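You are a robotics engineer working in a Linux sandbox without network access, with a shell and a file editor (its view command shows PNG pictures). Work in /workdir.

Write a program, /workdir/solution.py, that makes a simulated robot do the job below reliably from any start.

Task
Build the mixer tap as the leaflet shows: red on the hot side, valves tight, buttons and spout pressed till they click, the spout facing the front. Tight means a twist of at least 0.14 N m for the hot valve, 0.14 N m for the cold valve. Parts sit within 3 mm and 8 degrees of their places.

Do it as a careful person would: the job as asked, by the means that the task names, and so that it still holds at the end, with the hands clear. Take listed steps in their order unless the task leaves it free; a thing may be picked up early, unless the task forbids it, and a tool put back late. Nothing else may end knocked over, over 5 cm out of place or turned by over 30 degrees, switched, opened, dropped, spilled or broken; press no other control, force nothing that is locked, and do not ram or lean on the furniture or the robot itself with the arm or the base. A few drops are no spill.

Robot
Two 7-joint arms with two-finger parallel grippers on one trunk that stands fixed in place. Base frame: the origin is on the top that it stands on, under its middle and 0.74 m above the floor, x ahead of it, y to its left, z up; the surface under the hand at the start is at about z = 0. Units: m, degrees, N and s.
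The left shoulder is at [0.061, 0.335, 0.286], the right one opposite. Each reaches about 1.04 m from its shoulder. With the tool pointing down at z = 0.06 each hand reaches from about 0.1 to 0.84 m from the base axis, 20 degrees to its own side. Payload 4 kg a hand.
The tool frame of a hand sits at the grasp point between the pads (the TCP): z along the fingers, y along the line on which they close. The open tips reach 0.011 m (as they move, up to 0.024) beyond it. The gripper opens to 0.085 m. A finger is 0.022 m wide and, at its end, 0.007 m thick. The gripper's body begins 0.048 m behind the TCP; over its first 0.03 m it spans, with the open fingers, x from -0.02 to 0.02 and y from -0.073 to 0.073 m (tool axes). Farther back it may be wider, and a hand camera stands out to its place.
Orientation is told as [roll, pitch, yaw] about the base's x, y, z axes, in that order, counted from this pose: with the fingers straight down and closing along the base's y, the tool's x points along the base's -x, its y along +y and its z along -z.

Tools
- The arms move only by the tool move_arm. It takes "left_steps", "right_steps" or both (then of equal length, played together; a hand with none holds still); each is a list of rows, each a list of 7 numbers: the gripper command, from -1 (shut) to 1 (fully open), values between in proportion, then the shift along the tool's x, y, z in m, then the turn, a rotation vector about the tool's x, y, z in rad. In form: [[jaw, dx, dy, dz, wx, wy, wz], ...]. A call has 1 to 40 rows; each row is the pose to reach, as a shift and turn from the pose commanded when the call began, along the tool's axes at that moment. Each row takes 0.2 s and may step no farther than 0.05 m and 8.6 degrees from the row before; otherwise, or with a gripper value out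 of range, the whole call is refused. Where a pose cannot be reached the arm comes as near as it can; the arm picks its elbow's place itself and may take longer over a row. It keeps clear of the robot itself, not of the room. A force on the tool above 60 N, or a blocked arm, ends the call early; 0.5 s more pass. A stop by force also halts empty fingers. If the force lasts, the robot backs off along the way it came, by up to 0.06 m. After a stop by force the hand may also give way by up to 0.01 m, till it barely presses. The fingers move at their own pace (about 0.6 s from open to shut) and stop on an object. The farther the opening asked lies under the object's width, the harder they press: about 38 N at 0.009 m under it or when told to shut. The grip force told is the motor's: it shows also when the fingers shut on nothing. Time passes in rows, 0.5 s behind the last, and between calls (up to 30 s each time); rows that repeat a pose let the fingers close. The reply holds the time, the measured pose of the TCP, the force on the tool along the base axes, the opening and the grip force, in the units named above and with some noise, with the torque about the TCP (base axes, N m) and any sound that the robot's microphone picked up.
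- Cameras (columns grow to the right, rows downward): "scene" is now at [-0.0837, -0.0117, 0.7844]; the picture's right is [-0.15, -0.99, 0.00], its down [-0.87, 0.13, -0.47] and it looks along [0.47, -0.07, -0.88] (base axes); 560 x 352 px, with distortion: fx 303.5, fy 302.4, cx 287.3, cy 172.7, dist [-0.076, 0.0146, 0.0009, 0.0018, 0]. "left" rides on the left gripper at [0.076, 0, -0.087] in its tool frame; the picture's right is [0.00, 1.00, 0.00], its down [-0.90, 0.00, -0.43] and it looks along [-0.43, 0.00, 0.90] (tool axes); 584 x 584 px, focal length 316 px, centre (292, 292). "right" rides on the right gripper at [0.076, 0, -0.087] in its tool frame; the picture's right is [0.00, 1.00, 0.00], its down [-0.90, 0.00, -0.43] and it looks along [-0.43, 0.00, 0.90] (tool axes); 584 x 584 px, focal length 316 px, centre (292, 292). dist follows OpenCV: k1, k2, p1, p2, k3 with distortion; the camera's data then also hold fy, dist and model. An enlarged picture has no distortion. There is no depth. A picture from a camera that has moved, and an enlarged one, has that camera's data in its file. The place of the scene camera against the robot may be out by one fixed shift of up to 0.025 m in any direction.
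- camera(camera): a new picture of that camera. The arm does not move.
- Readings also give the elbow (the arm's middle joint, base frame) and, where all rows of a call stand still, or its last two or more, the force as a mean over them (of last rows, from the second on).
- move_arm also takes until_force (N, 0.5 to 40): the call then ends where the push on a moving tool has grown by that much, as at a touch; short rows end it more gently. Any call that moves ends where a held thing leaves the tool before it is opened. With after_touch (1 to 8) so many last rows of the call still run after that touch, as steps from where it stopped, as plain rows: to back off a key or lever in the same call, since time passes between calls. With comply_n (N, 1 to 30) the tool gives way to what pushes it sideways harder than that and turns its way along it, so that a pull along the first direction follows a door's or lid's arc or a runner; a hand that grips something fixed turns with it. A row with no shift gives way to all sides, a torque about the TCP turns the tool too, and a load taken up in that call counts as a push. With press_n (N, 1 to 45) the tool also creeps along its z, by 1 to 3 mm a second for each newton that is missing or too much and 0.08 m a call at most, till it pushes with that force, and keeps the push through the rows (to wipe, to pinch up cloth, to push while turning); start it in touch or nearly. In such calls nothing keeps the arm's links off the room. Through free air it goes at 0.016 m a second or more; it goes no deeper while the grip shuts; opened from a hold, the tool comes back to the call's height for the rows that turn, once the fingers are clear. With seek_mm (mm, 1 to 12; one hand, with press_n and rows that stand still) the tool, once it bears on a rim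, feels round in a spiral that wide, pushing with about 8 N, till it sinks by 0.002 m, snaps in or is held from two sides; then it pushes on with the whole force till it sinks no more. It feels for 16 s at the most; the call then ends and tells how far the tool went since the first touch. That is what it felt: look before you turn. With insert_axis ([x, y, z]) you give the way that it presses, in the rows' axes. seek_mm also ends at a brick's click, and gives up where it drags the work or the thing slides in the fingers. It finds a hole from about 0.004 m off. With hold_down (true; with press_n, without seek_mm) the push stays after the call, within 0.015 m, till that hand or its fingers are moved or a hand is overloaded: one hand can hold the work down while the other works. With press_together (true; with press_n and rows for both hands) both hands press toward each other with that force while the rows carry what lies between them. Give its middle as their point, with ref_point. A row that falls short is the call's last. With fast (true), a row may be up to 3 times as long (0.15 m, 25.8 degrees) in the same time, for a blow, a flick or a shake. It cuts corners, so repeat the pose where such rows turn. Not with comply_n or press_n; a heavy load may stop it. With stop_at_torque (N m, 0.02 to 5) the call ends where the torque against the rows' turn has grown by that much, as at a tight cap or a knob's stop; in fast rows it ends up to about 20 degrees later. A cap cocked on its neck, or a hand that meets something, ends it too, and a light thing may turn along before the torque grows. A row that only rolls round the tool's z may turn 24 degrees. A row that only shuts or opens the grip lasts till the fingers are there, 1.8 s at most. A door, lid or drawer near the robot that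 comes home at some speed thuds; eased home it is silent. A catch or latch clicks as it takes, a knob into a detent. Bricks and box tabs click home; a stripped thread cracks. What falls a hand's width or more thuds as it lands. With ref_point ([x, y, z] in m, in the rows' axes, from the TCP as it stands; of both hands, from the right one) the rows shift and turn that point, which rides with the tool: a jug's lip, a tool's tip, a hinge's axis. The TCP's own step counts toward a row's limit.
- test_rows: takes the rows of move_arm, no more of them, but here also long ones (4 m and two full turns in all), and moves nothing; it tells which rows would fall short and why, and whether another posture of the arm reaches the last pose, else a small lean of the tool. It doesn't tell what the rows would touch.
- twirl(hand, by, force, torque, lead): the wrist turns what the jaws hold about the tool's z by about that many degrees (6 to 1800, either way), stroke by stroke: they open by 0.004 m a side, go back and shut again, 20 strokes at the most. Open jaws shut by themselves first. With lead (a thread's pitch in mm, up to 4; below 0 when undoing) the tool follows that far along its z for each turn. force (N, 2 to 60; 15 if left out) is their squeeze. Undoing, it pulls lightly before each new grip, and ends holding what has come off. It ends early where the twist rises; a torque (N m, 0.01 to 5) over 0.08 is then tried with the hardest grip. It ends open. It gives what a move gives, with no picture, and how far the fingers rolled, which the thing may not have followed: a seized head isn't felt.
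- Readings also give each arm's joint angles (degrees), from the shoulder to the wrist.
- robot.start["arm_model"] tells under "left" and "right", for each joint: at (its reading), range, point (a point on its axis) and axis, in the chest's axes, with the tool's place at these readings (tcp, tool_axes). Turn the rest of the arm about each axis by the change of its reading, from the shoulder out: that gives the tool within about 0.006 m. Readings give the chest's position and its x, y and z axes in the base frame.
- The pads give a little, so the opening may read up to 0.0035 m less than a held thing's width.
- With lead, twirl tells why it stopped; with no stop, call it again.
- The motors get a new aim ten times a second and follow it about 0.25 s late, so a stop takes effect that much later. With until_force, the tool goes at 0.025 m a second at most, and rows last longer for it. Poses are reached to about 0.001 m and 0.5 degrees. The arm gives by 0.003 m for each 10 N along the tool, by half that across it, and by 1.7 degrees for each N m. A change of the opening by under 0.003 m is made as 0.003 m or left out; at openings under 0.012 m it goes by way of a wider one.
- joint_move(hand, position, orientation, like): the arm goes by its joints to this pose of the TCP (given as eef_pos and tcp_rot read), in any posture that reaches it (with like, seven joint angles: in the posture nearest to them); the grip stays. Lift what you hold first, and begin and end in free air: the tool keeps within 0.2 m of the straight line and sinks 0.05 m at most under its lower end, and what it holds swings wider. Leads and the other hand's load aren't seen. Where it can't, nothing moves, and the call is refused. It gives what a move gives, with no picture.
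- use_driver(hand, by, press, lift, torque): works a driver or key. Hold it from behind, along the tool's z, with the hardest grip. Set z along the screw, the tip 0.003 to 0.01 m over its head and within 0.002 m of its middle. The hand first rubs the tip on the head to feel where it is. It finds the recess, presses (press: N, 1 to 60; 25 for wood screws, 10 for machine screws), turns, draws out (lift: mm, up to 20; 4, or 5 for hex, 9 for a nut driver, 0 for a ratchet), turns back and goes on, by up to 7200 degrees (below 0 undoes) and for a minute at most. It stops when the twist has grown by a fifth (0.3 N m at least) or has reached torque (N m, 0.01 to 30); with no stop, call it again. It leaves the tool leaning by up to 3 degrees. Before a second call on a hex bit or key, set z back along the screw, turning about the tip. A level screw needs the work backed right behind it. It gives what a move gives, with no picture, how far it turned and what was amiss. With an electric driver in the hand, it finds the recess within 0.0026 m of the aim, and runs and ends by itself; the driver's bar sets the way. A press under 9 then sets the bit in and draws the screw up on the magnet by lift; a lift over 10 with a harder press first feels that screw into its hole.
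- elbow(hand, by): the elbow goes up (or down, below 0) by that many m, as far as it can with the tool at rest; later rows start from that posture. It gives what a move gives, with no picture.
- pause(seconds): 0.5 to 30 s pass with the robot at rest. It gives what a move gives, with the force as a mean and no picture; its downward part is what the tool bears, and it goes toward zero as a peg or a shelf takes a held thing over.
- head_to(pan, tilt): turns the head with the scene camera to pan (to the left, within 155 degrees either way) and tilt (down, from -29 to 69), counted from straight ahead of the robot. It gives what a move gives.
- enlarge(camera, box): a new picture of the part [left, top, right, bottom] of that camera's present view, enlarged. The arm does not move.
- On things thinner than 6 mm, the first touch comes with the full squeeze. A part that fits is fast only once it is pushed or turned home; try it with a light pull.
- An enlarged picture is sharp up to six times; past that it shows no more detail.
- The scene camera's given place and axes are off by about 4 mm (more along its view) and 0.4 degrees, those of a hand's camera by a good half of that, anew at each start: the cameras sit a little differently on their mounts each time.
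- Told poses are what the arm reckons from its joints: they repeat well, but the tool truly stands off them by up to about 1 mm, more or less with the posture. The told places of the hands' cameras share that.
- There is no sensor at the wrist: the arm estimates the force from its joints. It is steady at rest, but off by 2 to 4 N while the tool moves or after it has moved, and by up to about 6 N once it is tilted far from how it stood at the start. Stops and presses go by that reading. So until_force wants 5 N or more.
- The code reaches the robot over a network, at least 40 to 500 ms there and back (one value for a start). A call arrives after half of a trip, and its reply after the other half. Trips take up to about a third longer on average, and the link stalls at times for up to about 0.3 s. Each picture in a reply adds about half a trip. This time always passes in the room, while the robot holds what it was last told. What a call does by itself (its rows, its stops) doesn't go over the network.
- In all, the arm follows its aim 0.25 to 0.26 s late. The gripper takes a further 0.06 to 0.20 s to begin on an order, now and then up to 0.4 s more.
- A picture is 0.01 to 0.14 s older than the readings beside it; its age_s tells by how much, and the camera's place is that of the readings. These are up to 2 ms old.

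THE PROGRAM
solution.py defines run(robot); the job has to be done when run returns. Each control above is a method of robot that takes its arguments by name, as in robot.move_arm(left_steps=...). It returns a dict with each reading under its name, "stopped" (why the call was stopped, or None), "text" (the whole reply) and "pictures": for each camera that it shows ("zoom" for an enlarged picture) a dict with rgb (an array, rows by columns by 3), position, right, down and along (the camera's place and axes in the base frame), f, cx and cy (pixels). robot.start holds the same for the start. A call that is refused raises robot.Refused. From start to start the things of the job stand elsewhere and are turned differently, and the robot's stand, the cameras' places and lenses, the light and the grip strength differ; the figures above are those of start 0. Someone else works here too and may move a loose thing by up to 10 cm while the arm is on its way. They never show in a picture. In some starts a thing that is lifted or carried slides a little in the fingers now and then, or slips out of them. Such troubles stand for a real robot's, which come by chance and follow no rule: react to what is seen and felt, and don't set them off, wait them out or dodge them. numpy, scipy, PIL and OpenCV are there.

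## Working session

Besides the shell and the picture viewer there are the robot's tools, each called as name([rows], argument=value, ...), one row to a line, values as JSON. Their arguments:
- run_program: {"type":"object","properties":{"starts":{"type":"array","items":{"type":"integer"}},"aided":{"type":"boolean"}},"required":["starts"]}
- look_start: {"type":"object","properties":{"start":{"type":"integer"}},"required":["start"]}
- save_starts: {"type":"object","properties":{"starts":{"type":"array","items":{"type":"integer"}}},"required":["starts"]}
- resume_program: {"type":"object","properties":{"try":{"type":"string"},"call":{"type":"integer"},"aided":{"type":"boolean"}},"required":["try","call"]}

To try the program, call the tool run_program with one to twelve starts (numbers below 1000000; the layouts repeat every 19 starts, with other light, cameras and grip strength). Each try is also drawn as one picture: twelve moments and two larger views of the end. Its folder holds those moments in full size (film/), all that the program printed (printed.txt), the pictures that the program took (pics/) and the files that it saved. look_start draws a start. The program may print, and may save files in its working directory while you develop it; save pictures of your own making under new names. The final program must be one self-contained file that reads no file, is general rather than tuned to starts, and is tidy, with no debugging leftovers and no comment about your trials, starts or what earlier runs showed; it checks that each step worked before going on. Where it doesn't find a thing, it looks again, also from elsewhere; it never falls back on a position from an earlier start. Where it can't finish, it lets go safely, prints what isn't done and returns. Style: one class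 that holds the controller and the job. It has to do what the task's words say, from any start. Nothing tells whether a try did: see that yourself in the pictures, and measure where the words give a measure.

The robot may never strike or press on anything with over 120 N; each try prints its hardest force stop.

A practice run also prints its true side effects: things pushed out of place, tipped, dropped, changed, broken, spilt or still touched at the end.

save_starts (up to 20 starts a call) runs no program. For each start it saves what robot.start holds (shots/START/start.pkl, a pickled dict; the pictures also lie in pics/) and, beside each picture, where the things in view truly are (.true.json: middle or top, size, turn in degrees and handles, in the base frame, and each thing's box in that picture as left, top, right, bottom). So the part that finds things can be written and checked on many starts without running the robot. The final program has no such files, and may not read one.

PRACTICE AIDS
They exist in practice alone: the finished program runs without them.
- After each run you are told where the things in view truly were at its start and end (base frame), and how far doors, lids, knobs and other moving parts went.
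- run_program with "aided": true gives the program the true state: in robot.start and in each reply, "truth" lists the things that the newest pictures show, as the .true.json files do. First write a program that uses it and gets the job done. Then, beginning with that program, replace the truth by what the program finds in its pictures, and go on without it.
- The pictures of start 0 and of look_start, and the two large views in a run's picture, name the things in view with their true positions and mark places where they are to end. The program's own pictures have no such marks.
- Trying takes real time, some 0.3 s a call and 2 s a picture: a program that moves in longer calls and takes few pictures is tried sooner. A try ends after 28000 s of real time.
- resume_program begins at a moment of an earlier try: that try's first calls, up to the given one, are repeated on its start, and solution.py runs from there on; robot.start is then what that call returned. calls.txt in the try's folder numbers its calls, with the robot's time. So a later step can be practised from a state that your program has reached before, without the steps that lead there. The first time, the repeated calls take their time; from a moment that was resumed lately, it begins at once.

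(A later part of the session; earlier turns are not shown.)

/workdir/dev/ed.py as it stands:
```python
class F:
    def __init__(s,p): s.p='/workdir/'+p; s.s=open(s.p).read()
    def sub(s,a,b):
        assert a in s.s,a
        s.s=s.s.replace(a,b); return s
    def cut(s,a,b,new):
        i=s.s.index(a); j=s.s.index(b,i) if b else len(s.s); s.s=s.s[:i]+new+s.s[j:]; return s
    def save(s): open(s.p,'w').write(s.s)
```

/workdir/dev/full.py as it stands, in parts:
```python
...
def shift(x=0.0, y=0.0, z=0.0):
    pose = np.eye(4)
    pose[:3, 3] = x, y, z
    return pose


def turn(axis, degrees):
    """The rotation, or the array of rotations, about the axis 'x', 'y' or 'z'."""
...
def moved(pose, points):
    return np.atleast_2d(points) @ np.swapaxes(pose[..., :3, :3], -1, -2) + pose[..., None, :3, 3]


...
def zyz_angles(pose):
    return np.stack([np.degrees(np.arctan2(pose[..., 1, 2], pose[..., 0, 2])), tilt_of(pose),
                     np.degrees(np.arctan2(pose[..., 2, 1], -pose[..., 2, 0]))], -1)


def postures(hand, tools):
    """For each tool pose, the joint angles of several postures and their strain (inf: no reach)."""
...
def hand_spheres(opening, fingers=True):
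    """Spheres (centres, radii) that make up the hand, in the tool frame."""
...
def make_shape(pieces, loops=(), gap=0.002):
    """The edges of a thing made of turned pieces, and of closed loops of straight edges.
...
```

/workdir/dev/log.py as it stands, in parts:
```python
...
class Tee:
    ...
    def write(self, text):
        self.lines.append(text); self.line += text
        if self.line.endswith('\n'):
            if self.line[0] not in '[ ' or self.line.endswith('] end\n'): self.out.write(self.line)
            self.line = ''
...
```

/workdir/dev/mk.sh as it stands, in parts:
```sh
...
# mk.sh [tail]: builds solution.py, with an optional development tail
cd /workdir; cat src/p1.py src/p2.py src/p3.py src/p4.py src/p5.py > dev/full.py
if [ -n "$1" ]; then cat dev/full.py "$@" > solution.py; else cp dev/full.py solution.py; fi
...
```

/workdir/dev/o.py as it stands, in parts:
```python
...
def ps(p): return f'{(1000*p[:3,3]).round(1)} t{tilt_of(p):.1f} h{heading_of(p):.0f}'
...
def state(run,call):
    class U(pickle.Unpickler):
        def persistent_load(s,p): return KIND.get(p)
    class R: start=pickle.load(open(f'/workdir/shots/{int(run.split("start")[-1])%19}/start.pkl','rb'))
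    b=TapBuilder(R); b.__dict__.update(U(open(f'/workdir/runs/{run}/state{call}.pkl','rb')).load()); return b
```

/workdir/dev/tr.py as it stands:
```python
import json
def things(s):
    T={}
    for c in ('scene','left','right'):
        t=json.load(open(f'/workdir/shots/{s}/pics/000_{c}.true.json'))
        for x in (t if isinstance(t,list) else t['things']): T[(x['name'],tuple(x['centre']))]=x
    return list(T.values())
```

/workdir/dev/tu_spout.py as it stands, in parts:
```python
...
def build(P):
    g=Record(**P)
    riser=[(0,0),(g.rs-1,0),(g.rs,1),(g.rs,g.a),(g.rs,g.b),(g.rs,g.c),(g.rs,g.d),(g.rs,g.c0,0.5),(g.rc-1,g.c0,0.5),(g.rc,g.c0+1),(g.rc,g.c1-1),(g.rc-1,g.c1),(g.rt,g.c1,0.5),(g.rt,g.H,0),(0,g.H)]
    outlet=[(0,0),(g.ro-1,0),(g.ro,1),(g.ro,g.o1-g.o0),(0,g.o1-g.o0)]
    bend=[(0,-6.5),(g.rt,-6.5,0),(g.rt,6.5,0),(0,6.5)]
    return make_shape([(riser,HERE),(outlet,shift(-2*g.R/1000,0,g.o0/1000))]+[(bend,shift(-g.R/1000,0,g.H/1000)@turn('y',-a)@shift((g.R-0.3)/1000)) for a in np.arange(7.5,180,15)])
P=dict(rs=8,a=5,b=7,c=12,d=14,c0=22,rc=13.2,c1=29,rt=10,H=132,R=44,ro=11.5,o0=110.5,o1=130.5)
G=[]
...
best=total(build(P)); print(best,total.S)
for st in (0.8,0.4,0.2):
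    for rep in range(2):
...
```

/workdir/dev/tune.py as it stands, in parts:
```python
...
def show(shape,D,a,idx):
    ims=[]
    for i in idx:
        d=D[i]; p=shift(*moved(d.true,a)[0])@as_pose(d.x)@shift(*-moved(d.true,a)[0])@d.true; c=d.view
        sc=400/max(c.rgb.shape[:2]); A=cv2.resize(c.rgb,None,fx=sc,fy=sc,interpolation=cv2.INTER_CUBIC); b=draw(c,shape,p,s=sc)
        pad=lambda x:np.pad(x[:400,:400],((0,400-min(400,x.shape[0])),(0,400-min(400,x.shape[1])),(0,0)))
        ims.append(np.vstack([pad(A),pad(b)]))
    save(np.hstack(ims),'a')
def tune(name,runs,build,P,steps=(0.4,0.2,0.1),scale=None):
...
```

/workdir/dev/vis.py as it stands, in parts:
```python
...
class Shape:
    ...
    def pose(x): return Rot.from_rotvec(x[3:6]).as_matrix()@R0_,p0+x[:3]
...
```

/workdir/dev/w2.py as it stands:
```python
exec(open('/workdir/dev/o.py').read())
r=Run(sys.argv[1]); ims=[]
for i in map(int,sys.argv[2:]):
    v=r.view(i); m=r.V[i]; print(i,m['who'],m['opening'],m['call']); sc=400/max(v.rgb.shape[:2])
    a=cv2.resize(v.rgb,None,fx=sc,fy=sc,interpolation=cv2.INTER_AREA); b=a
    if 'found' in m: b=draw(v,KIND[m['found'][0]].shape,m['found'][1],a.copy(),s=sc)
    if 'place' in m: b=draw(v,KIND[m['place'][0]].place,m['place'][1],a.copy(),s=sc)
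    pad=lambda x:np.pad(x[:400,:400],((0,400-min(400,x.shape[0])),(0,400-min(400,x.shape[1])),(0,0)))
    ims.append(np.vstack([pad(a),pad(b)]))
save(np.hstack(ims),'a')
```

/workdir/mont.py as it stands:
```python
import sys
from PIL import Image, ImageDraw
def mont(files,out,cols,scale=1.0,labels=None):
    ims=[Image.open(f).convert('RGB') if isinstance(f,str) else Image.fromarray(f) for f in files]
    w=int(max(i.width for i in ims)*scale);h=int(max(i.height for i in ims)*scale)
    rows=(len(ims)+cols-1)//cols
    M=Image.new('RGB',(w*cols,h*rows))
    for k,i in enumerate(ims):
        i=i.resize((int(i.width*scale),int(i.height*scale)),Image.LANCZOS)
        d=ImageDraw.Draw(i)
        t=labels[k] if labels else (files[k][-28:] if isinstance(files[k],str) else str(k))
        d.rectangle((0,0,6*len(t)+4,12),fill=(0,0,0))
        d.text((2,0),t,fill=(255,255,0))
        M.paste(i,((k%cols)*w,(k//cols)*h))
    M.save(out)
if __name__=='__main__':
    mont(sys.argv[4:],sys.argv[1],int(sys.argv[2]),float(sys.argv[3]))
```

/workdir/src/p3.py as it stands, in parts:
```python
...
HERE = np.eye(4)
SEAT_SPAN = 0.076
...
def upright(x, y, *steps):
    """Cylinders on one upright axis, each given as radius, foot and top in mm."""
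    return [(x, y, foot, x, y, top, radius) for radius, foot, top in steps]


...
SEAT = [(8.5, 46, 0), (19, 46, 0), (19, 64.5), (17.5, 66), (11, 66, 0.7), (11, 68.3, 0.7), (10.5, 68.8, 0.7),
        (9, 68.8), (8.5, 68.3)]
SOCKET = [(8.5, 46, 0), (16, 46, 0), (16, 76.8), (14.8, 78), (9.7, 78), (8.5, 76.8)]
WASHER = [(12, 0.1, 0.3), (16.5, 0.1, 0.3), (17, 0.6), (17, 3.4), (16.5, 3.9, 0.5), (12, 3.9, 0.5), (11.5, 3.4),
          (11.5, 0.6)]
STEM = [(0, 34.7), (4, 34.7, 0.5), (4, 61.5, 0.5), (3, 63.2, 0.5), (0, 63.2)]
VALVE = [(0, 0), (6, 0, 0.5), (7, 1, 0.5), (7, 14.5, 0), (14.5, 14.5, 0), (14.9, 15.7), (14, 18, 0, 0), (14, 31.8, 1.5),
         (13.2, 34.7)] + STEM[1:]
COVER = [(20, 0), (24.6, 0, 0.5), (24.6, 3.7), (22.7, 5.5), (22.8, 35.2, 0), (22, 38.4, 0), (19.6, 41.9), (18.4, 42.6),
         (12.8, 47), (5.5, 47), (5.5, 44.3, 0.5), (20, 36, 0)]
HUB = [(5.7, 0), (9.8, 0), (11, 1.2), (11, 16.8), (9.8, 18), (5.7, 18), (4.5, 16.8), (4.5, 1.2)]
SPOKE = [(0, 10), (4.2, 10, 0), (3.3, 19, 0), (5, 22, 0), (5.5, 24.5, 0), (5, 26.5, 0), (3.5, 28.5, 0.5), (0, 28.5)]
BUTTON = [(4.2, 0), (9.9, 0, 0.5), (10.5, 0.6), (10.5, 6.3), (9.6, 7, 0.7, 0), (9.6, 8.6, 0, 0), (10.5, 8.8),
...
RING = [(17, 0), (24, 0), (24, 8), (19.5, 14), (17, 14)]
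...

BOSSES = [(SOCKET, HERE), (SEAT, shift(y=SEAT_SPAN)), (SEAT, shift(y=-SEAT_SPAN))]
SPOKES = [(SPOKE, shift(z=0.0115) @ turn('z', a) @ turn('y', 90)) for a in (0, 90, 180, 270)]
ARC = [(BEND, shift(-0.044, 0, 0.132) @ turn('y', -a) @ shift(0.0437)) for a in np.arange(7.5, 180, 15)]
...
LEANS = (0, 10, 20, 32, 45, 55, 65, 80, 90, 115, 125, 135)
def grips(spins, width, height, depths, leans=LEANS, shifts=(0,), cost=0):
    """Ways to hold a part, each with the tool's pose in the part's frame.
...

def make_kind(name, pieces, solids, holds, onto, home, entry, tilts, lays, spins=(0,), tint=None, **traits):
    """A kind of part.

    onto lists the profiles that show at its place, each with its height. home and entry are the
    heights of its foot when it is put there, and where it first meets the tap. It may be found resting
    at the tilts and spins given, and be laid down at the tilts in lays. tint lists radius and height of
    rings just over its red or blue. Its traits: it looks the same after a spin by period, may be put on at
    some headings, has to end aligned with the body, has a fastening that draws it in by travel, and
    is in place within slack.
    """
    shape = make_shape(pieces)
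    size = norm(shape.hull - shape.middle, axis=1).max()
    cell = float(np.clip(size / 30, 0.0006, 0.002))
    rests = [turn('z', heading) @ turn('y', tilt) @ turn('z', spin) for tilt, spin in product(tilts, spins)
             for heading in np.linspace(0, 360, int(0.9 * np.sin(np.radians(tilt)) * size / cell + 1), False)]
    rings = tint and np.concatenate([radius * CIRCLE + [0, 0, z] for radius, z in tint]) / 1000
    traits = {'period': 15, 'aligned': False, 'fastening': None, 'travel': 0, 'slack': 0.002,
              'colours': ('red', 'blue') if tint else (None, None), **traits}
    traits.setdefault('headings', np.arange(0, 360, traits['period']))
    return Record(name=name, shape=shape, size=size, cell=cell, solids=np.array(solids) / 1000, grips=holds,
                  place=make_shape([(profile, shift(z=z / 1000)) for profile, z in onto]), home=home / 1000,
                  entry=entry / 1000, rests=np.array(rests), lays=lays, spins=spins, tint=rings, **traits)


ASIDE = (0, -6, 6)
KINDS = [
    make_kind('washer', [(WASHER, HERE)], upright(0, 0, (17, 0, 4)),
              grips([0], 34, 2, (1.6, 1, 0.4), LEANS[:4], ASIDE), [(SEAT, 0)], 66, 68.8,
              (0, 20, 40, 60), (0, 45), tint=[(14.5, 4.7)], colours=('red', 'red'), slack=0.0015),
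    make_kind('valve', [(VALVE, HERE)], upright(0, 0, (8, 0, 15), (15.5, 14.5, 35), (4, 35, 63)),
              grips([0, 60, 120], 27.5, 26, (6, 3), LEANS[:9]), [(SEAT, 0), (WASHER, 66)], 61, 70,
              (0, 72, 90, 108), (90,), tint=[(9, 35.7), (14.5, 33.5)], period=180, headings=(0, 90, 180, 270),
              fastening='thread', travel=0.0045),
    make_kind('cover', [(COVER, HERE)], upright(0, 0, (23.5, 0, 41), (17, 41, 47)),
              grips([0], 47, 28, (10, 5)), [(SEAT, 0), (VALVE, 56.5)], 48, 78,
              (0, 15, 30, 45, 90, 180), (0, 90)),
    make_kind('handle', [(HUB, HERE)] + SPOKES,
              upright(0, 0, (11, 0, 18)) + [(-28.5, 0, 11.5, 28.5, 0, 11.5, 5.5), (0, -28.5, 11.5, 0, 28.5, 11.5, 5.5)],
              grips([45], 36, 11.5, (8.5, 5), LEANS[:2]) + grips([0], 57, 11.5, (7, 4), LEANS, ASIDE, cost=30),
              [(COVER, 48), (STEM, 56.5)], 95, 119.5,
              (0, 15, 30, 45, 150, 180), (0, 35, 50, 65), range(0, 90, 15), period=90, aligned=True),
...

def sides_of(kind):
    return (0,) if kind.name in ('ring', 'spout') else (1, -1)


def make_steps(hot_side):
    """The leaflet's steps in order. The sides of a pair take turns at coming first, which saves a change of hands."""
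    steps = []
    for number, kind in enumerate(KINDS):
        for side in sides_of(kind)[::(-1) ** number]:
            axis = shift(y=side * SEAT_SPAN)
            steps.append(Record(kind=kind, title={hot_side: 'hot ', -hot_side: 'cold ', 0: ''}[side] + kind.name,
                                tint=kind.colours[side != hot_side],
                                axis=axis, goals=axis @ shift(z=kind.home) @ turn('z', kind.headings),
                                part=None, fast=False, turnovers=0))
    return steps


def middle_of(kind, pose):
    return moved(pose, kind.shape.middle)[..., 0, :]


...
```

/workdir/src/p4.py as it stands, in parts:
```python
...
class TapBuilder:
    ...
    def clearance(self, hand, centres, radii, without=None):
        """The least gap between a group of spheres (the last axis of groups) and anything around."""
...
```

View /workdir/v/a.png

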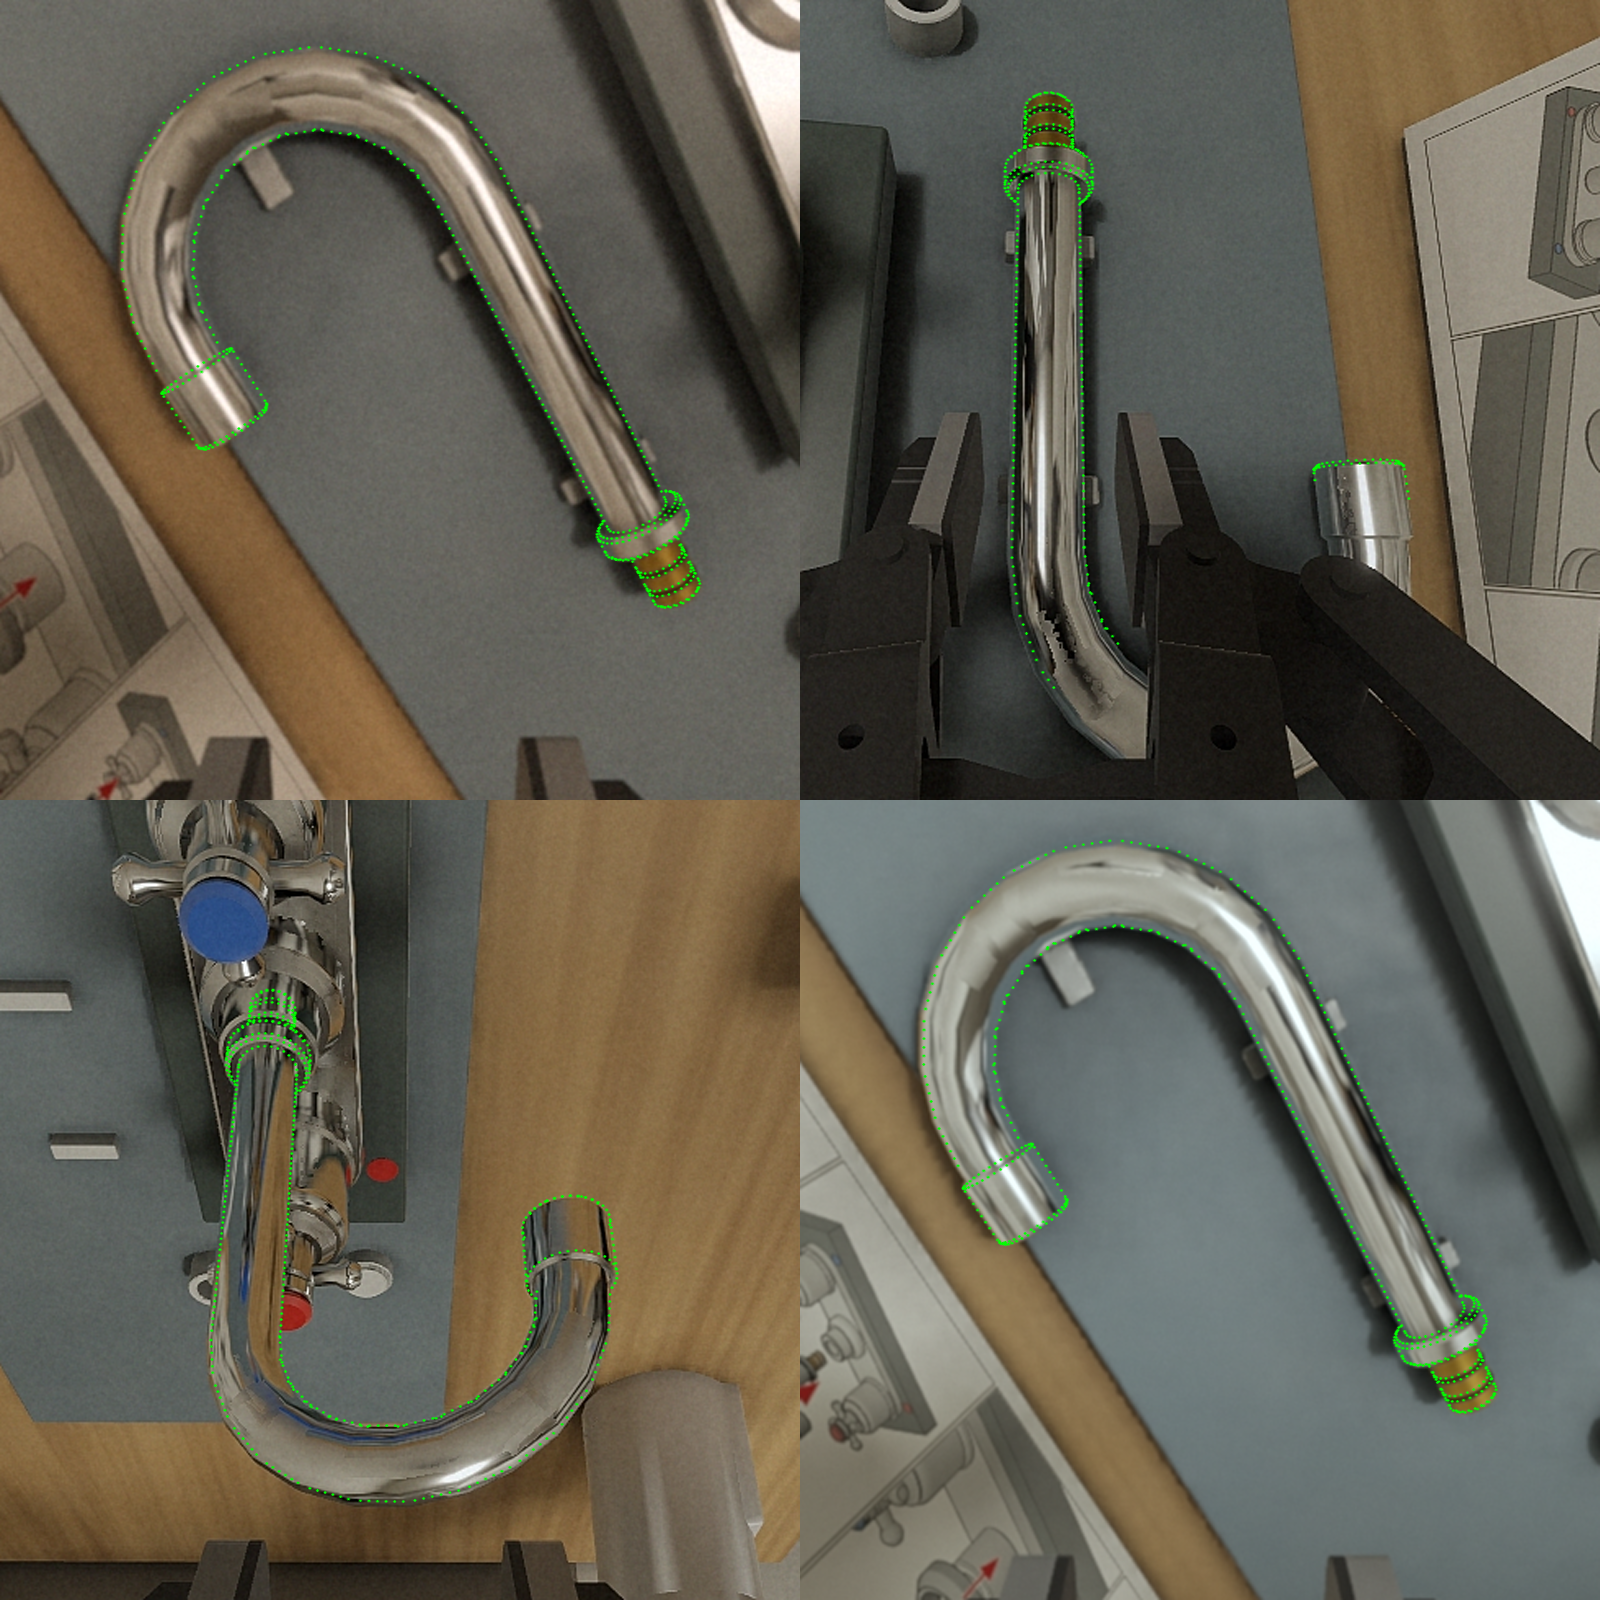

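```bash
cd /workdir; export OPENBLAS_NUM_THREADS=1; python3 - <<'E'
import re
s=open('dev/tu_spout.py').read()
s=s.replace("    bend=[(0,-6.5),(g.rt,-6.5,0),(g.rt,6.5,0),(0,6.5)]\n","    h=(g.R+g.rt*0.6)*np.sin(np.pi/2/N); bend=[(0,-h),(g.rt,-h,0),(g.rt,h,0),(0,h)]\n")
s=s.replace("shift((g.R-0.3)/1000)) for a in np.arange(7.5,180,15)","shift(g.R*np.cos(np.pi/2/N)/1000)) for a in np.arange(90/N,180,180/N)")
s=s.replace("P=dict(rs=8,a=5,b=7,c=12,d=14,c0=22,rc=13.2,c1=29,rt=10,H=132,R=44,ro=11.5,o0=110.5,o1=130.5)","N=int(sys.argv[1]); P={'rs': 7.4, 'a': 5, 'b': 7, 'c': 12, 'd': 13.6, 'c0': 22, 'rc': 13.2, 'c1': 29.8, 'rt': 9.4, 'H': 133.6, 'R': 44, 'ro': 11.5, 'o0': 110.5, 'o1': 129.3}")
s=s.replace("(0.8,0.4,0.2)","(0.4,0.2)")
open('dev/tu_spout.py','w').write(s)
E
(for n in 8 9; do python3 dev/tu_spout.py $n | tail -5; done) > /tmp/o1 & (for n in 10 7; do python3 dev/tu_spout.py $n | tail -5; done) > /tmp/o2; wait; cat /tmp/o1 /tmp/o2; python3 dev/w2.py 013_start0 69 70 60 66; python3 - <<'E'
exec(open('/workdir/dev/o.py').read())
b=state('013_start0',315)
for p in b.parts: print(p.kind.name,ps(inv(b.bench)@p.pose),zyz_angles(p.pose))
E
```

```text
0.2 0.484 [0.61 0.55 0.55 0.28 0.47 0.44 0.49 0.37 0.32 0.66 0.49 0.58] {'rs': 7.8, 'a': 5, 'b': 7, 'c': 12.2, 'd': 14.0, 'c0': 22, 'rc': 13.2, 'c1': 29.6, 'rt': 9.4, 'H': 134.4, 'R': 44, 'ro': 11.5, 'o0': 110.1, 'o1': 129.3}
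[ 92.14 142.4   29.44] [-89.81  90.72 -89.31]
[ 0.25  0.29 56.2 ] [ 176.78    0.31 -164.06]
[ 94.88 142.33  26.26] [-90.35  88.12 -94.66]
[ 0.72 -0.54 56.32] [-134.71    0.13  133.28]
0.2 0.494 [0.64 0.56 0.58 0.3  0.48 0.45 0.47 0.37 0.32 0.67 0.48 0.61] {'rs': 7.8, 'a': 5, 'b': 7, 'c': 12.2, 'd': 14.0, 'c0': 22, 'rc': 13.2, 'c1': 29.6, 'rt': 9.4, 'H': 134.4, 'R': 43.8, 'ro': 11.5, 'o0': 110.5, 'o1': 129.5}
[ 92.11 142.5   29.22] [-89.78  90.57 -88.62]
[ 0.34  0.24 56.25] [ 176.57    0.4  -163.68]
[ 94.78 142.14  26.43] [-90.24  88.14 -94.59]
[ 0.78 -0.56 56.63] [-131.61    0.19  130.21]
0.2 0.497 [0.64 0.55 0.58 0.29 0.49 0.46 0.49 0.38 0.31 0.67 0.48 0.61] {'rs': 7.6, 'a': 5, 'b': 7, 'c': 12, 'd': 13.6, 'c0': 22, 'rc': 13.2, 'c1': 29.6, 'rt': 9.4, 'H': 134.0, 'R': 43.8, 'ro': 11.5, 'o0': 110.1, 'o1': 129.1}
[ 92.1  142.16  29.89] [-89.78  90.88 -88.64]
[ 0.35  0.01 56.51] [ 164.26    0.41 -151.41]
[ 94.92 141.85  26.8 ] [-90.31  88.21 -94.7 ]
[ 0.8  -0.6  57.06] [-137.11    0.2   135.68]
0.2 0.473 [0.54 0.53 0.54 0.28 0.47 0.44 0.47 0.37 0.31 0.64 0.49 0.58] {'rs': 7.4, 'a': 5, 'b': 7, 'c': 12, 'd': 13.6, 'c0': 22, 'rc': 13.2, 'c1': 29.6, 'rt': 9.4, 'H': 134.8, 'R': 44, 'ro': 11.5, 'o0': 110.5, 'o1': 129.3}
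[ 91.94 141.34  31.18] [-89.7   90.92 -82.67]
[ 0.21  0.4  56.01] [-177.8     0.31 -169.43]
[ 94.9  142.46  26.12] [-90.36  88.02 -94.69]
[ 0.81 -0.54 56.14] [-151.44    0.19  150.01]
69 locate 0.0556 315
70 locate 0.0596 320
60 check_place 0.0464 279
66 check_place 0.036 302
spout [ 93.7 142.6  26.9] t90.3 h-179 [-89.75  90.33 -89.12]
valve [ -0.3 -76.7  56.9] t0.0 h90 [-38.26   0.   128.43]
cover [ 0.  75.5 47.6] t0.0 h-0 [ 48.31   0.   -48.4 ]
valve [ 0.5 75.5 57.2] t0.0 h-0 [-58.68   0.    58.58]
cover [ -0.5 -76.8  47.4] t0.0 h-15 [  5.21   0.   -20.07]
ring [ 170.2 -118.4   12. ] t0.0 h-0 [ 156.6    0.  -156.7]
washer [  0.4 -75.1  67.1] t0.0 h120 [-123.29    0.   -116.73]
washer [ 0.2 75.  66.9] t0.0 h-120 [-131.68    0.     11.67]
handle [ -0.6 -77.3  94. ] t0.0 h90 [-134.87    0.   -134.8 ]
button [140.  230.5  12. ] t0.0 h0 [-47.14   0.    47.05]
button [ 141.1 -261.4   12. ] t0.0 h0 [-41.92   0.    41.82]
handle [188.9 342.    9.5] t42.7 h116 [73.46 42.73 42.71]
```

View /workdir/v/a.png

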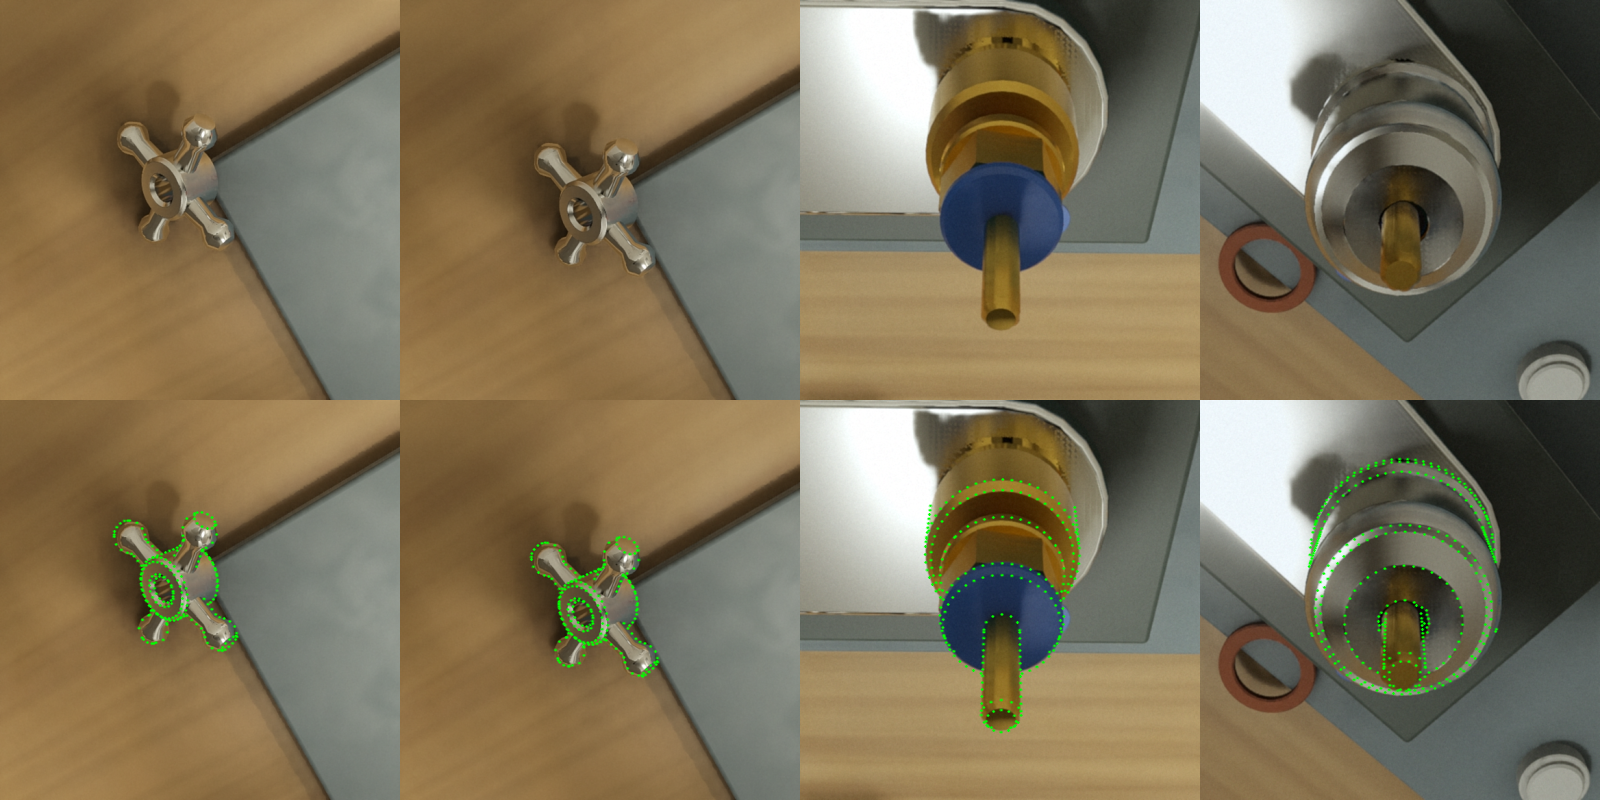

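```bash
cd /workdir; export OPENBLAS_NUM_THREADS=1; cat > /tmp/a.py <<'E'
exec(open('/workdir/dev/o.py').read())
b=state('013_start0',315); part=b.parts[-1]
spun=part.pose@turn('z',np.arange(0,360,90))
for g in part.kind.grips:
    G=spun@g.tool; out=[]
    for op in (g.width,g.width+0.004):
        c,r=hand_spheres(op); out.append(1000*b.clearance('left',moved(G,c),r,part))
    if np.min(out,0).max()>-5: print(g.width,g.lean,g.cost,np.array(out).round(1).tolist(),postures('left',G)[1].min(1).round())
E
python3 /tmp/a.py; cat dev/pl.py dev/pl2.py
```

```text
0.036 -10 15.0 [[-6.3, -61.3, -39.8, 4.1], [-7.3, -61.3, -39.8, 4.5]] [0. 0. 0. 6.]
0.036 -10 40.0 [[-6.8, -64.0, -42.2, 6.2], [-6.8, -64.0, -42.2, 7.0]] [0. 0. 0. 6.]
0.036 10 15.0 [[-39.8, 4.1, -6.3, -61.3], [-39.8, 4.5, -7.3, -61.3]] [ 0.  0.  0. 12.]
0.036 10 40.0 [[-42.2, 6.2, -6.8, -64.0], [-42.2, 7.0, -6.8, -64.0]] [ 0.  0.  0. 12.]
0.057 -55 155.5 [[-3.3, -80.4, -125.9, -4.6], [-3.5, -80.4, -125.9, -4.9]] [ 0. inf  0. inf]
0.057 -45 122.5 [[-3.7, -59.9, -127.5, -5.3], [-3.9, -59.9, -127.5, -5.5]] [ 0. inf  0. inf]
0.057 -45 140.5 [[-2.7, -57.1, -127.3, -4.1], [-2.9, -57.1, -127.3, -4.4]] [ 0. inf  0. inf]
0.057 -45 140.5 [[-4.7, -62.7, -127.8, -6.4], [-4.9, -62.7, -127.8, -6.7]] [ 0. inf  0. inf]
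0.057 -32 96.0 [[-4.8, -37.9, -115.2, -5.8], [-4.9, -37.9, -115.2, -6.1]] [ 0. 19.  0.  0.]
0.057 -32 103.0 [[-2.3, -40.6, -116.5, -3.2], [-2.4, -40.6, -116.5, -3.5]] [ 0. 19.  0.  0.]
0.057 -32 121.0 [[-2.5, -41.3, -114.9, -3.2], [-2.7, -41.3, -114.9, -3.5]] [ 0. 19.  0.  0.]
0.057 -32 121.0 [[-2.1, -39.9, -118.0, -3.2], [-2.2, -39.9, -118.0, -3.5]] [ 0. 20.  0.  0.]
0.057 -20 85.0 [[-4.2, -43.5, -92.5, -5.1], [-4.4, -43.5, -92.5, -5.4]] [0. 0. 0. 0.]
0.057 -20 103.0 [[-2.9, -43.7, -95.1, -4.1], [-3.1, -43.7, -95.1, -4.3]] [0. 0. 0. 0.]
0.057 -10 88.0 [[-3.5, -39.2, -66.7, -5.5], [-3.7, -39.2, -66.7, -5.5]] [0. 0. 0. 6.]
0.057 10 88.0 [[-66.7, -5.5, -3.5, -39.2], [-66.7, -5.5, -3.7, -39.2]] [ 0.  0.  0. 16.]
0.057 20 85.0 [[-92.5, -5.1, -4.2, -43.5], [-92.5, -5.4, -4.4, -43.5]] [ 0.  0.  0. 24.]
0.057 20 103.0 [[-95.1, -4.1, -2.9, -43.7], [-95.1, -4.3, -3.1, -43.7]] [ 0.  0.  0. 25.]
0.057 32 96.0 [[-115.2, -5.8, -4.8, -37.9], [-115.2, -6.1, -4.9, -37.9]] [ 0.  0.  0. inf]
0.057 32 103.0 [[-116.5, -3.2, -2.3, -40.6], [-116.5, -3.5, -2.4, -40.6]] [ 0.  0.  0. inf]
0.057 32 121.0 [[-118.0, -3.2, -2.1, -39.9], [-118.0, -3.5, -2.2, -39.9]] [ 0.  0.  0. inf]
0.057 32 121.0 [[-114.9, -3.2, -2.5, -41.3], [-114.9, -3.5, -2.7, -41.3]] [ 0.  0.  0. inf]
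0.057 45 122.5 [[-127.5, -5.3, -3.7, -59.9], [-127.5, -5.5, -3.9, -59.9]] [ 2. inf  0. inf]
0.057 45 140.5 [[-127.8, -6.4, -4.7, -62.7], [-127.8, -6.7, -4.9, -62.7]] [ 2. inf  0. inf]
0.057 45 140.5 [[-127.3, -4.1, -2.7, -57.1], [-127.3, -4.4, -2.9, -57.1]] [ 1. inf  0. inf]
0.057 55 155.5 [[-125.9, -4.6, -3.3, -80.4], [-125.9, -4.9, -3.5, -80.4]] [ 6. inf  0. inf]
exec(open('/workdir/dev/o.py').read())
def rest(b):
    for h in HANDS:
        b.hand=h; j,s=postures(h,b.rest_pose()[None]); q=j[0][s[0].argmin()]; b.rest_joints[h]=q; b.readings={**b.readings,h+'_joint angles':q}
for n in sys.argv[1:]:
    r=Run(n); v=r.mosaic(); b=r.builder(); blank_out(v,moved_cylinders(b.bench,BOSS_POSTS)); b.search(v); rest(b); b.lost_track=False
    out=[]
    for st in make_steps(1):
        p=b.part_for(st); t0=time.process_time(); p.views={1:1}; pl=b.plan_for(p,st.goals,p.kind.grips); k=pl and pl.goals is not st.goals
        if not pl or k or pl.cost>100: out.append(f"{st.title}(t{tilt_of(p.pose):.0f}) "+(f"{'REGRASP ' if k else ''}{pl.hand[0]} l{pl.grip.lean} c{pl.grip.cost:.0f}/{pl.cost:.0f}" if pl else 'NONE')+f" {time.process_time()-t0:.1f}s")
        p.step=st; p.pose=shift(z=-st.kind.travel)@b.bench@st.goals[0]
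    print(n,'; '.join(out))
exec(open('/workdir/dev/pl.py').read().split('for n in sys')[0])
r=Run(sys.argv[1]); v=r.mosaic(); b=r.builder(); blank_out(v,moved_cylinders(b.bench,BOSS_POSTS)); b.search(v); rest(b); b.lost_track=False
for st in make_steps(1):
    p=b.part_for(st)
    if st.title==sys.argv[2]: break
    p.step=st; p.pose=shift(z=-st.kind.travel)@b.bench@st.goals[0]
print(ps(b.bench),ps(p.pose),p.pose[:3,:3])
spun = p.pose @ turn('z', np.arange(0, 360, p.kind.period))
for hand in HANDS:
  for g in p.kind.grips:
    gr=spun@g.tool; op=g.width+0.004
    stations = [(gr @ shift(z=-STAND_OFF), op), (shift(z=0.05) @ gr, g.width),(gr @ shift(z=-0.015), op), (gr, op), (gr, g.width)]
    ok=gr[:,2,2]<0.1
    if not ok.any(): continue
    cl=np.min([b.clearance(hand,moved(t,hand_spheres(o)[0]),hand_spheres(o)[1],p) for t,o in stations],0)[ok].max()
    i,j,s=b.workable(hand,stations,p)
    ends=b.bench@st.goals@g.tool; c2=b.clearance(hand,moved(ends,hand_spheres(op)[0]),hand_spheres(op)[1],p).max()
    w=b.ways_to_put(hand,p,st.goals,inv(g.tool),g.width,0.004)
    own=(cylinder_gaps(moved(g.tool,hand_spheres(op)[0]),p.kind.solids)-hand_spheres(op)[1]).min()
    if cl>-0.003: print(hand,g.lean,g.cost,'pick clear %.1f n %d'%(1000*cl,len(i)),'put clear %.1f n %d'%(1000*c2,len(w[0])),'own %.1f'%(1000*own))
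```

```bash
cd /workdir; export OPENBLAS_NUM_THREADS=1; cp -r src src_bak13; cat > dev/tu_hbr.py <<'E'
exec(open('/workdir/dev/tune.py').read())
R=['012_start8','012_start0','012_start16','013_start8','013_start0','013_start16','011_start8']
which=sys.argv[1]
if which=='handle':
    def build(P):
        g=Record(**P)
        hub=[(g.rc,g.z0),(g.rb,g.z0),(g.r,g.z1),(g.r,g.z2),(g.rb,g.H),(g.rc,g.H),(g.rh,g.H-1.2),(g.rh,g.z0+1.2)]
        sp=[(0,10),(g.a,10,0),(g.b,g.lb,0),(g.c,g.lc,0),(g.d,g.ld,0),(g.e,g.le,0),(g.f,g.lf,0.5),(0,g.lf)]
        return make_shape([(hub,HERE)]+[(sp,shift(z=g.zs/1000)@turn('z',a)@turn('y',90)) for a in (0,90,180,270)])
    P=dict(rc=5.7,z0=0,rb=9.8,r=11,z1=1.2,z2=16.8,H=18,rh=4.5,a=4.2,b=3.3,lb=19,c=5,lc=22,d=5.5,ld=24.5,e=5,le=26.5,f=3.5,lf=28.5,zs=11.5)
if which=='button':
    def build(P):
        g=Record(**P)
        return make_shape([([(4.2,g.z0),(g.r0,g.z0,0.5),(g.r1,g.z1),(g.r1,g.z2),(g.r3,g.z3,0.7,0),(g.r3,g.z4,0,0),(g.r5,g.z5),(g.r5,g.z6),(g.r7,g.H),(0,g.H),(0,6),(4.2,6,0)],HERE)])
    P=dict(z0=0,r0=9.9,r1=10.5,z1=.6,z2=6.3,r3=9.6,z3=7,z4=8.6,r5=10.5,z5=8.8,z6=10.2,r7=8.3,H=12)
if which=='ring':
    def build(P):
        g=Record(**P)
        return make_shape([([(g.ri,g.z0),(g.r0,g.z0),(g.r1,g.z1),(g.r2,g.H),(g.rj,g.H)],HERE)])
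    P=dict(ri=17,z0=0,r0=24,r1=24,z1=8,r2=19.5,H=14,rj=17)
P,D,a=tune(which,R,build,P); show(build(P),D,a,[0,len(D)//3,len(D)//2,len(D)-3,len(D)-1]); os.rename('/workdir/v/a.png',f'/workdir/v/{which}.png')
E
(timeout 560 python3 dev/tu_hbr.py handle > /tmp/o1 2>&1 &) ; (timeout 280 python3 dev/tu_hbr.py button; timeout 280 python3 dev/tu_hbr.py ring) > /tmp/o2 2>&1; while pgrep -f tu_hbr >/dev/null; do sleep 3; done; cat /tmp/o1 /tmp/o2
```

```text
29 views
start 0.599 depth err held 0.25+-0.56 free 1.07+-0.66
  dz -0.25 0.602  dz 0.04 0.6020.4 0.631 {'rc': 6.07, 'z0': np.float64(0.64), 'rb': 9.75, 'r': 10.95, 'z1': np.float64(1.03), 'z2': np.float64(16.55), 'H': np.float64(17.75), 'rh': 4.48, 'a': 4.2, 'b': 3.7, 'lb': 19, 'c': 5, 'lc': 22, 'd': 5.9, 'ld': 24.5, 'e': 4.6, 'le': 26.5, 'f': 3.1, 'lf': 28.1, 'zs': np.float64(11.28)}
  dz 0.06 0.634  dz 0.09 0.6350.2 0.645 {'rc': 5.81, 'z0': np.float64(1.07), 'rb': 9.65, 'r': 10.84, 'z1': np.float64(0.86), 'z2': np.float64(16.62), 'H': np.float64(18.01), 'rh': 4.44, 'a': 4.2, 'b': 3.7, 'lb': 19, 'c': 5, 'lc': 22, 'd': 5.9, 'ld': 24.5, 'e': 4.6, 'le': 26.5, 'f': 3.1, 'lf': 28.1, 'zs': np.float64(11.41)}
  dz -0.03 0.645  dz 0.0 0.6450.1 0.645 {'rc': 5.81, 'z0': np.float64(1.04), 'rb': 9.65, 'r': 10.84, 'z1': np.float64(0.83), 'z2': np.float64(16.59), 'H': np.float64(17.98), 'rh': 4.44, 'a': 4.2, 'b': 3.7, 'lb': 19, 'c': 5, 'lc': 22, 'd': 5.9, 'ld': 24.5, 'e': 4.6, 'le': 26.5, 'f': 3.1, 'lf': 28.1, 'zs': np.float64(11.38)}
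depth err held -0.54+-0.51 free -0.20+-0.39 dz 0.0
17 views
start 0.734 depth err held -0.70+-0.39 free -0.77+-0.83
  dz -0.91 0.729  dz 0.01 0.7290.4 0.771 {'z0': np.float64(-1.37), 'r0': 8.8, 'r1': 10.61, 'z1': np.float64(-0.36), 'z2': np.float64(5.39), 'r3': 9.7, 'z3': np.float64(5.7), 'z4': np.float64(7.72), 'r5': 10.61, 'z5': np.float64(8.32), 'z6': np.float64(8.53), 'r7': 8.38, 'H': np.float64(11.55)}
  dz 0.19 0.773  dz 0.03 0.7720.2 0.775 {'z0': np.float64(-1.11), 'r0': 8.76, 'r1': 10.56, 'z1': np.float64(-0.11), 'z2': np.float64(5.61), 'r3': 9.65, 'z3': np.float64(5.92), 'z4': np.float64(7.93), 'r5': 10.56, 'z5': np.float64(8.53), 'z6': np.float64(8.74), 'r7': 8.14, 'H': np.float64(11.94)}
  dz 0.01 0.776  dz -0.0 0.7760.1 0.778 {'z0': np.float64(-1.14), 'r0': 8.8, 'r1': 10.61, 'z1': np.float64(-0.13), 'z2': np.float64(5.72), 'r3': 9.7, 'z3': np.float64(5.93), 'z4': np.float64(7.95), 'r5': 10.51, 'z5': np.float64(8.55), 'z6': np.float64(8.76), 'r7': 8.18, 'H': np.float64(11.98)}
depth err held 0.38+-0.46 free -0.97+-0.62 dz 0.04
8 views
start 0.722 depth err held 0.06+-0.18 free 0.60+-0.10
  dz -0.04 0.727  dz -0.01 0.7270.4 0.742 {'ri': 17.31, 'z0': np.float64(-0.41), 'r0': 23.88, 'r1': 23.88, 'z1': np.float64(7.55), 'r2': 19.4, 'H': np.float64(13.92), 'rj': 16.51}
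  dz 0.04 0.743  dz 0.02 0.7430.2 0.751 {'ri': 17.11, 'z0': np.float64(-0.15), 'r0': 24.08, 'r1': 23.88, 'z1': np.float64(7.61), 'r2': 19.6, 'H': np.float64(13.97), 'rj': 16.71}
  dz 0.05 0.751  dz 0.0 0.7510.1 0.751 {'ri': 17.11, 'z0': np.float64(-0.1), 'r0': 24.08, 'r1': 23.88, 'z1': np.float64(7.66), 'r2': 19.6, 'H': np.float64(14.02), 'rj': 16.71}
depth err held -0.02+-0.19 free 0.27+-0.21 dz 0.0
```

```bash
cd /workdir; cat > /tmp/e.py <<'E'
exec(open('/workdir/dev/ed.py').read())
f=F('src/p3.py')
f.cut("SPOKE = [","RING =","""SPOKE = [(0, 10), (4.2, 10, 0), (3.7, 19, 0), (5, 22, 0), (5.8, 24.5, 0), (4.6, 26.5, 0), (3.1, 28.2, 0.5), (0, 28.2)]
BUTTON = [(4.2, 0), (9.9, 0, 0.5), (10.5, 0.5), (10.5, 5.8), (9.7, 6.1, 0.7, 0), (9.7, 8, 0, 0), (10.5, 8.6),
          (10.5, 8.9), (8.2, 12), (0, 12), (0, 6), (4.2, 6, 0)]
""")
f.cut("RING =","BOSSES =","""RING = [(17, 0), (24, 0), (24, 7.7), (19.6, 14), (16.8, 14)]
RISER = [(0, 0), (6.6, 0), (7.6, 1), (7.6, 5), (7.6, 7), (7.6, 12), (7.6, 13.8), (7.6, 22, 0.5), (12.2, 22, 0.5),
         (13.2, 23), (13.2, 28.6), (12.2, 29.6), (9.4, 29.6, 0.5), (9.4, 134, 0), (0, 134)]
OUTLET = [(0, 0), (10.5, 0), (11.5, 1), (11.5, 19), (0, 19)]
BEND = [(0, -7.7), (9.4, -7.7, 0), (9.4, 7.7, 0), (0, 7.7)]

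""")
f.cut("ARC = [","BODY =","""ARC = [(BEND, shift(-0.0438, 0, 0.134) @ turn('y', -a) @ shift(0.0433)) for a in range(9, 180, 18)]
SPOUT = [(RISER, HERE), (OUTLET, shift(-0.0876, 0, 0.11))] + ARC

""")
f.cut("def make_kind(","def sides_of",'''def make_kind(name, pieces, solids, holds, onto, home, entry, tilts, lays, spins=(0,), tint=None, **traits):
    """A kind of part.

    onto lists the profiles that show at its place, each with its height. home and entry are the
    heights of its foot when it is put there, and where it first meets the tap. It may be found resting
    at the tilts and spins given, and be laid down at the tilts in lays. tint lists radius and height of
    rings just over its red or blue.
    """
    shape = make_shape(pieces)
    size = norm(shape.hull - shape.middle, axis=1).max()
    cell = float(np.clip(size / 30, 0.0006, 0.002))
    rests = [turn('z', heading) @ turn('y', tilt) @ turn('z', spin) for tilt, spin in product(tilts, spins)
             for heading in np.linspace(0, 360, int(0.9 * np.sin(np.radians(tilt)) * size / cell + 1), False)]
    rings = tint and np.concatenate([radius * CIRCLE + [0, 0, z] for radius, z in tint]) / 1000
    traits = {'period': 15,        # a spin by this much makes no difference to it
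              'aligned': False,    # whether it has to end square with the body
              'fastening': None,
              'travel': 0,         # how far its fastening draws it in
              'slack': 0.002,      # by how much its height on its place may seem to differ
              'play': 0.002,       # how far off the middle it still finds its way on
              'stand_off': 0.05,   # how far behind a grasp the open hand is clear of it
              'colours': ('red', 'blue') if tint else (None, None), **traits}
    return Record(name=name, shape=shape, size=size, cell=cell, solids=np.array(solids) / 1000, grips=holds,
                  place=make_shape([(profile, shift(z=z / 1000)) for profile, z in onto]), home=home / 1000,
                  entry=entry / 1000, rests=np.array(rests), lays=lays, spins=spins, tint=rings, **traits)


ASIDE = (0, -6, 6)
KINDS = [
    make_kind('washer', [(WASHER, HERE)], upright(0, 0, (17, 0, 4)),
              grips([0], 34, 2, (2.2, 1.5, 0.8), LEANS[:4], ASIDE), [(SEAT, 0)], 66, 68.8,
              (0, 20, 40, 60), (0, 45), tint=[(14.5, 4.7)], colours=('red', 'red'), slack=0.0015, play=0.001),
    make_kind('valve', [(VALVE, HERE)], upright(0, 0, (8, 0, 15), (15.5, 14.5, 35), (4, 35, 63)),
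              grips([0, 60, 120], 27.5, 26, (6, 3), LEANS[:9]), [(SEAT, 0), (WASHER, 66)], 61, 70,
              (0, 72, 90, 108), (90,), tint=[(9, 35.7), (14.5, 33.5)], period=90, fastening='thread', travel=0.0045),
    make_kind('cover', [(COVER, HERE)], upright(0, 0, (23.5, 0, 41), (17, 41, 47)),
              grips([0], 47, 28, (10, 5)), [(SEAT, 0), (VALVE, 56.5)], 48, 78,
              (0, 15, 30, 45, 90, 180), (0, 90)),
    make_kind('handle', [(HUB, HERE)] + SPOKES,
              upright(0, 0, (11, 0, 18)) + [(-28.5, 0, 11.5, 28.5, 0, 11.5, 5.5), (0, -28.5, 11.5, 0, 28.5, 11.5, 5.5)],
              grips([45], 36, 11.5, (8.5, 5), (0, 10)) + grips([45], 38, 11.5, (8.5, 7), (20,))
              + grips([45], 41.5, 11.5, (9.5,), (32,), cost=30) + grips([0], 57, 11.5, (7, 4), LEANS, ASIDE, cost=30),
              [(COVER, 48), (STEM, 56.5)], 95, 119.5,
              (0, 15, 30, 45, 150, 180), (0, 35, 50, 65), range(0, 90, 15), period=90, aligned=True),
    make_kind('button', [(BUTTON, HERE)], upright(0, 0, (10.5, 0, 12)),
              grips([0], 21, 6, (4.2, 2.5), LEANS, ASIDE), [(HUB, 95), (STEM, 56.5)], 114, 119.5,
              (0, 25, 90, 180), (0, 35, 50, 90), tint=[(5, 12.7), (10.9, 9.5)], fastening='snap', slack=0.0025,
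              play=0.0015),
    make_kind('ring', [(RING, HERE)], upright(0, 0, (24, 0, 14)),
              grips([0], 48, 6, (4, 2.5), LEANS, ASIDE), [(SOCKET, 0)], 48, 78,
              (0, 15, 30, 45, 160, 180), (0, 35, 50, 65), play=0.0015),
    make_kind('spout', SPOUT,
              upright(0, 0, (8, 0, 22), (13.5, 22, 30), (10, 30, 134)) + upright(-88, 0, (11.5, 110, 134))
              + [(*1000 * moved(pose, np.array([[0, 0, -0.008], [0, 0, 0.008]])).ravel(), 10) for _, pose in ARC],
              [grip for off in (0, -15, 15, -30, 30)
               for grip in grips([off - 90, off + 90], 19.5, 83, (10, 6, 3), (32, 40, 50, 65, 90), cost=abs(off))],
              [(SOCKET, 0), (RING, 48)], 56.3, 78, (90,), (90,), (-90, 90), period=360, aligned=True,
              fastening='snap', slack=0.004, stand_off=0.08)]


''')
f.cut("def make_steps(","def middle_of",'''def make_steps(hot_side):
    """The leaflet's steps in order. The sides of a pair take turns at coming first, which saves a change of hands."""
    steps, below = [], {}
    for number, kind in enumerate(KINDS):
        for side in sides_of(kind)[::(-1) ** number]:
            axis = shift(y=side * SEAT_SPAN)
            steps.append(Record(kind=kind, title={hot_side: 'hot ', -hot_side: 'cold ', 0: ''}[side] + kind.name,
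                                tint=kind.colours[side != hot_side], axis=axis, below=below.get(side),
                                goals=axis @ shift(z=kind.home) @ turn('z', np.arange(0, 360, kind.period)),
                                part=None, fast=False, in_doubt=False, turnovers=0))
            below[side] = steps[-1]
    return steps


''')
f.save()
E
python3 /tmp/e.py; grep -n "period" src/p[345].py
```

```text
src/p3.py:91:    traits = {'period': 15,        # a spin by this much makes no difference to it
src/p3.py:111:              (0, 72, 90, 108), (90,), tint=[(9, 35.7), (14.5, 33.5)], period=90, fastening='thread', travel=0.0045),
src/p3.py:120:              (0, 15, 30, 45, 150, 180), (0, 35, 50, 65), range(0, 90, 15), period=90, aligned=True),
src/p3.py:133:              [(SOCKET, 0), (RING, 48)], 56.3, 78, (90,), (90,), (-90, 90), period=360, aligned=True,
src/p3.py:149:                                goals=axis @ shift(z=kind.home) @ turn('z', np.arange(0, 360, kind.period)),
src/p3.py:165:    period = kind.period if kind.aligned else 1e-3
src/p3.py:167:    return after @ turn('z', wrapped(spin, period) - spin) @ inv(before)
src/p5.py:156:        askew = part.kind.aligned * (tilt_of(goals) < 1) * abs(wrapped(heading_of(goals), part.kind.period))
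src/p5.py:168:        spun = pose @ turn('z', np.arange(0, 360, part.kind.period))
src/p5.py:450:            askew = wrapped(heading_of(inv(self.bench) @ step.part.pose), step.kind.period)
```

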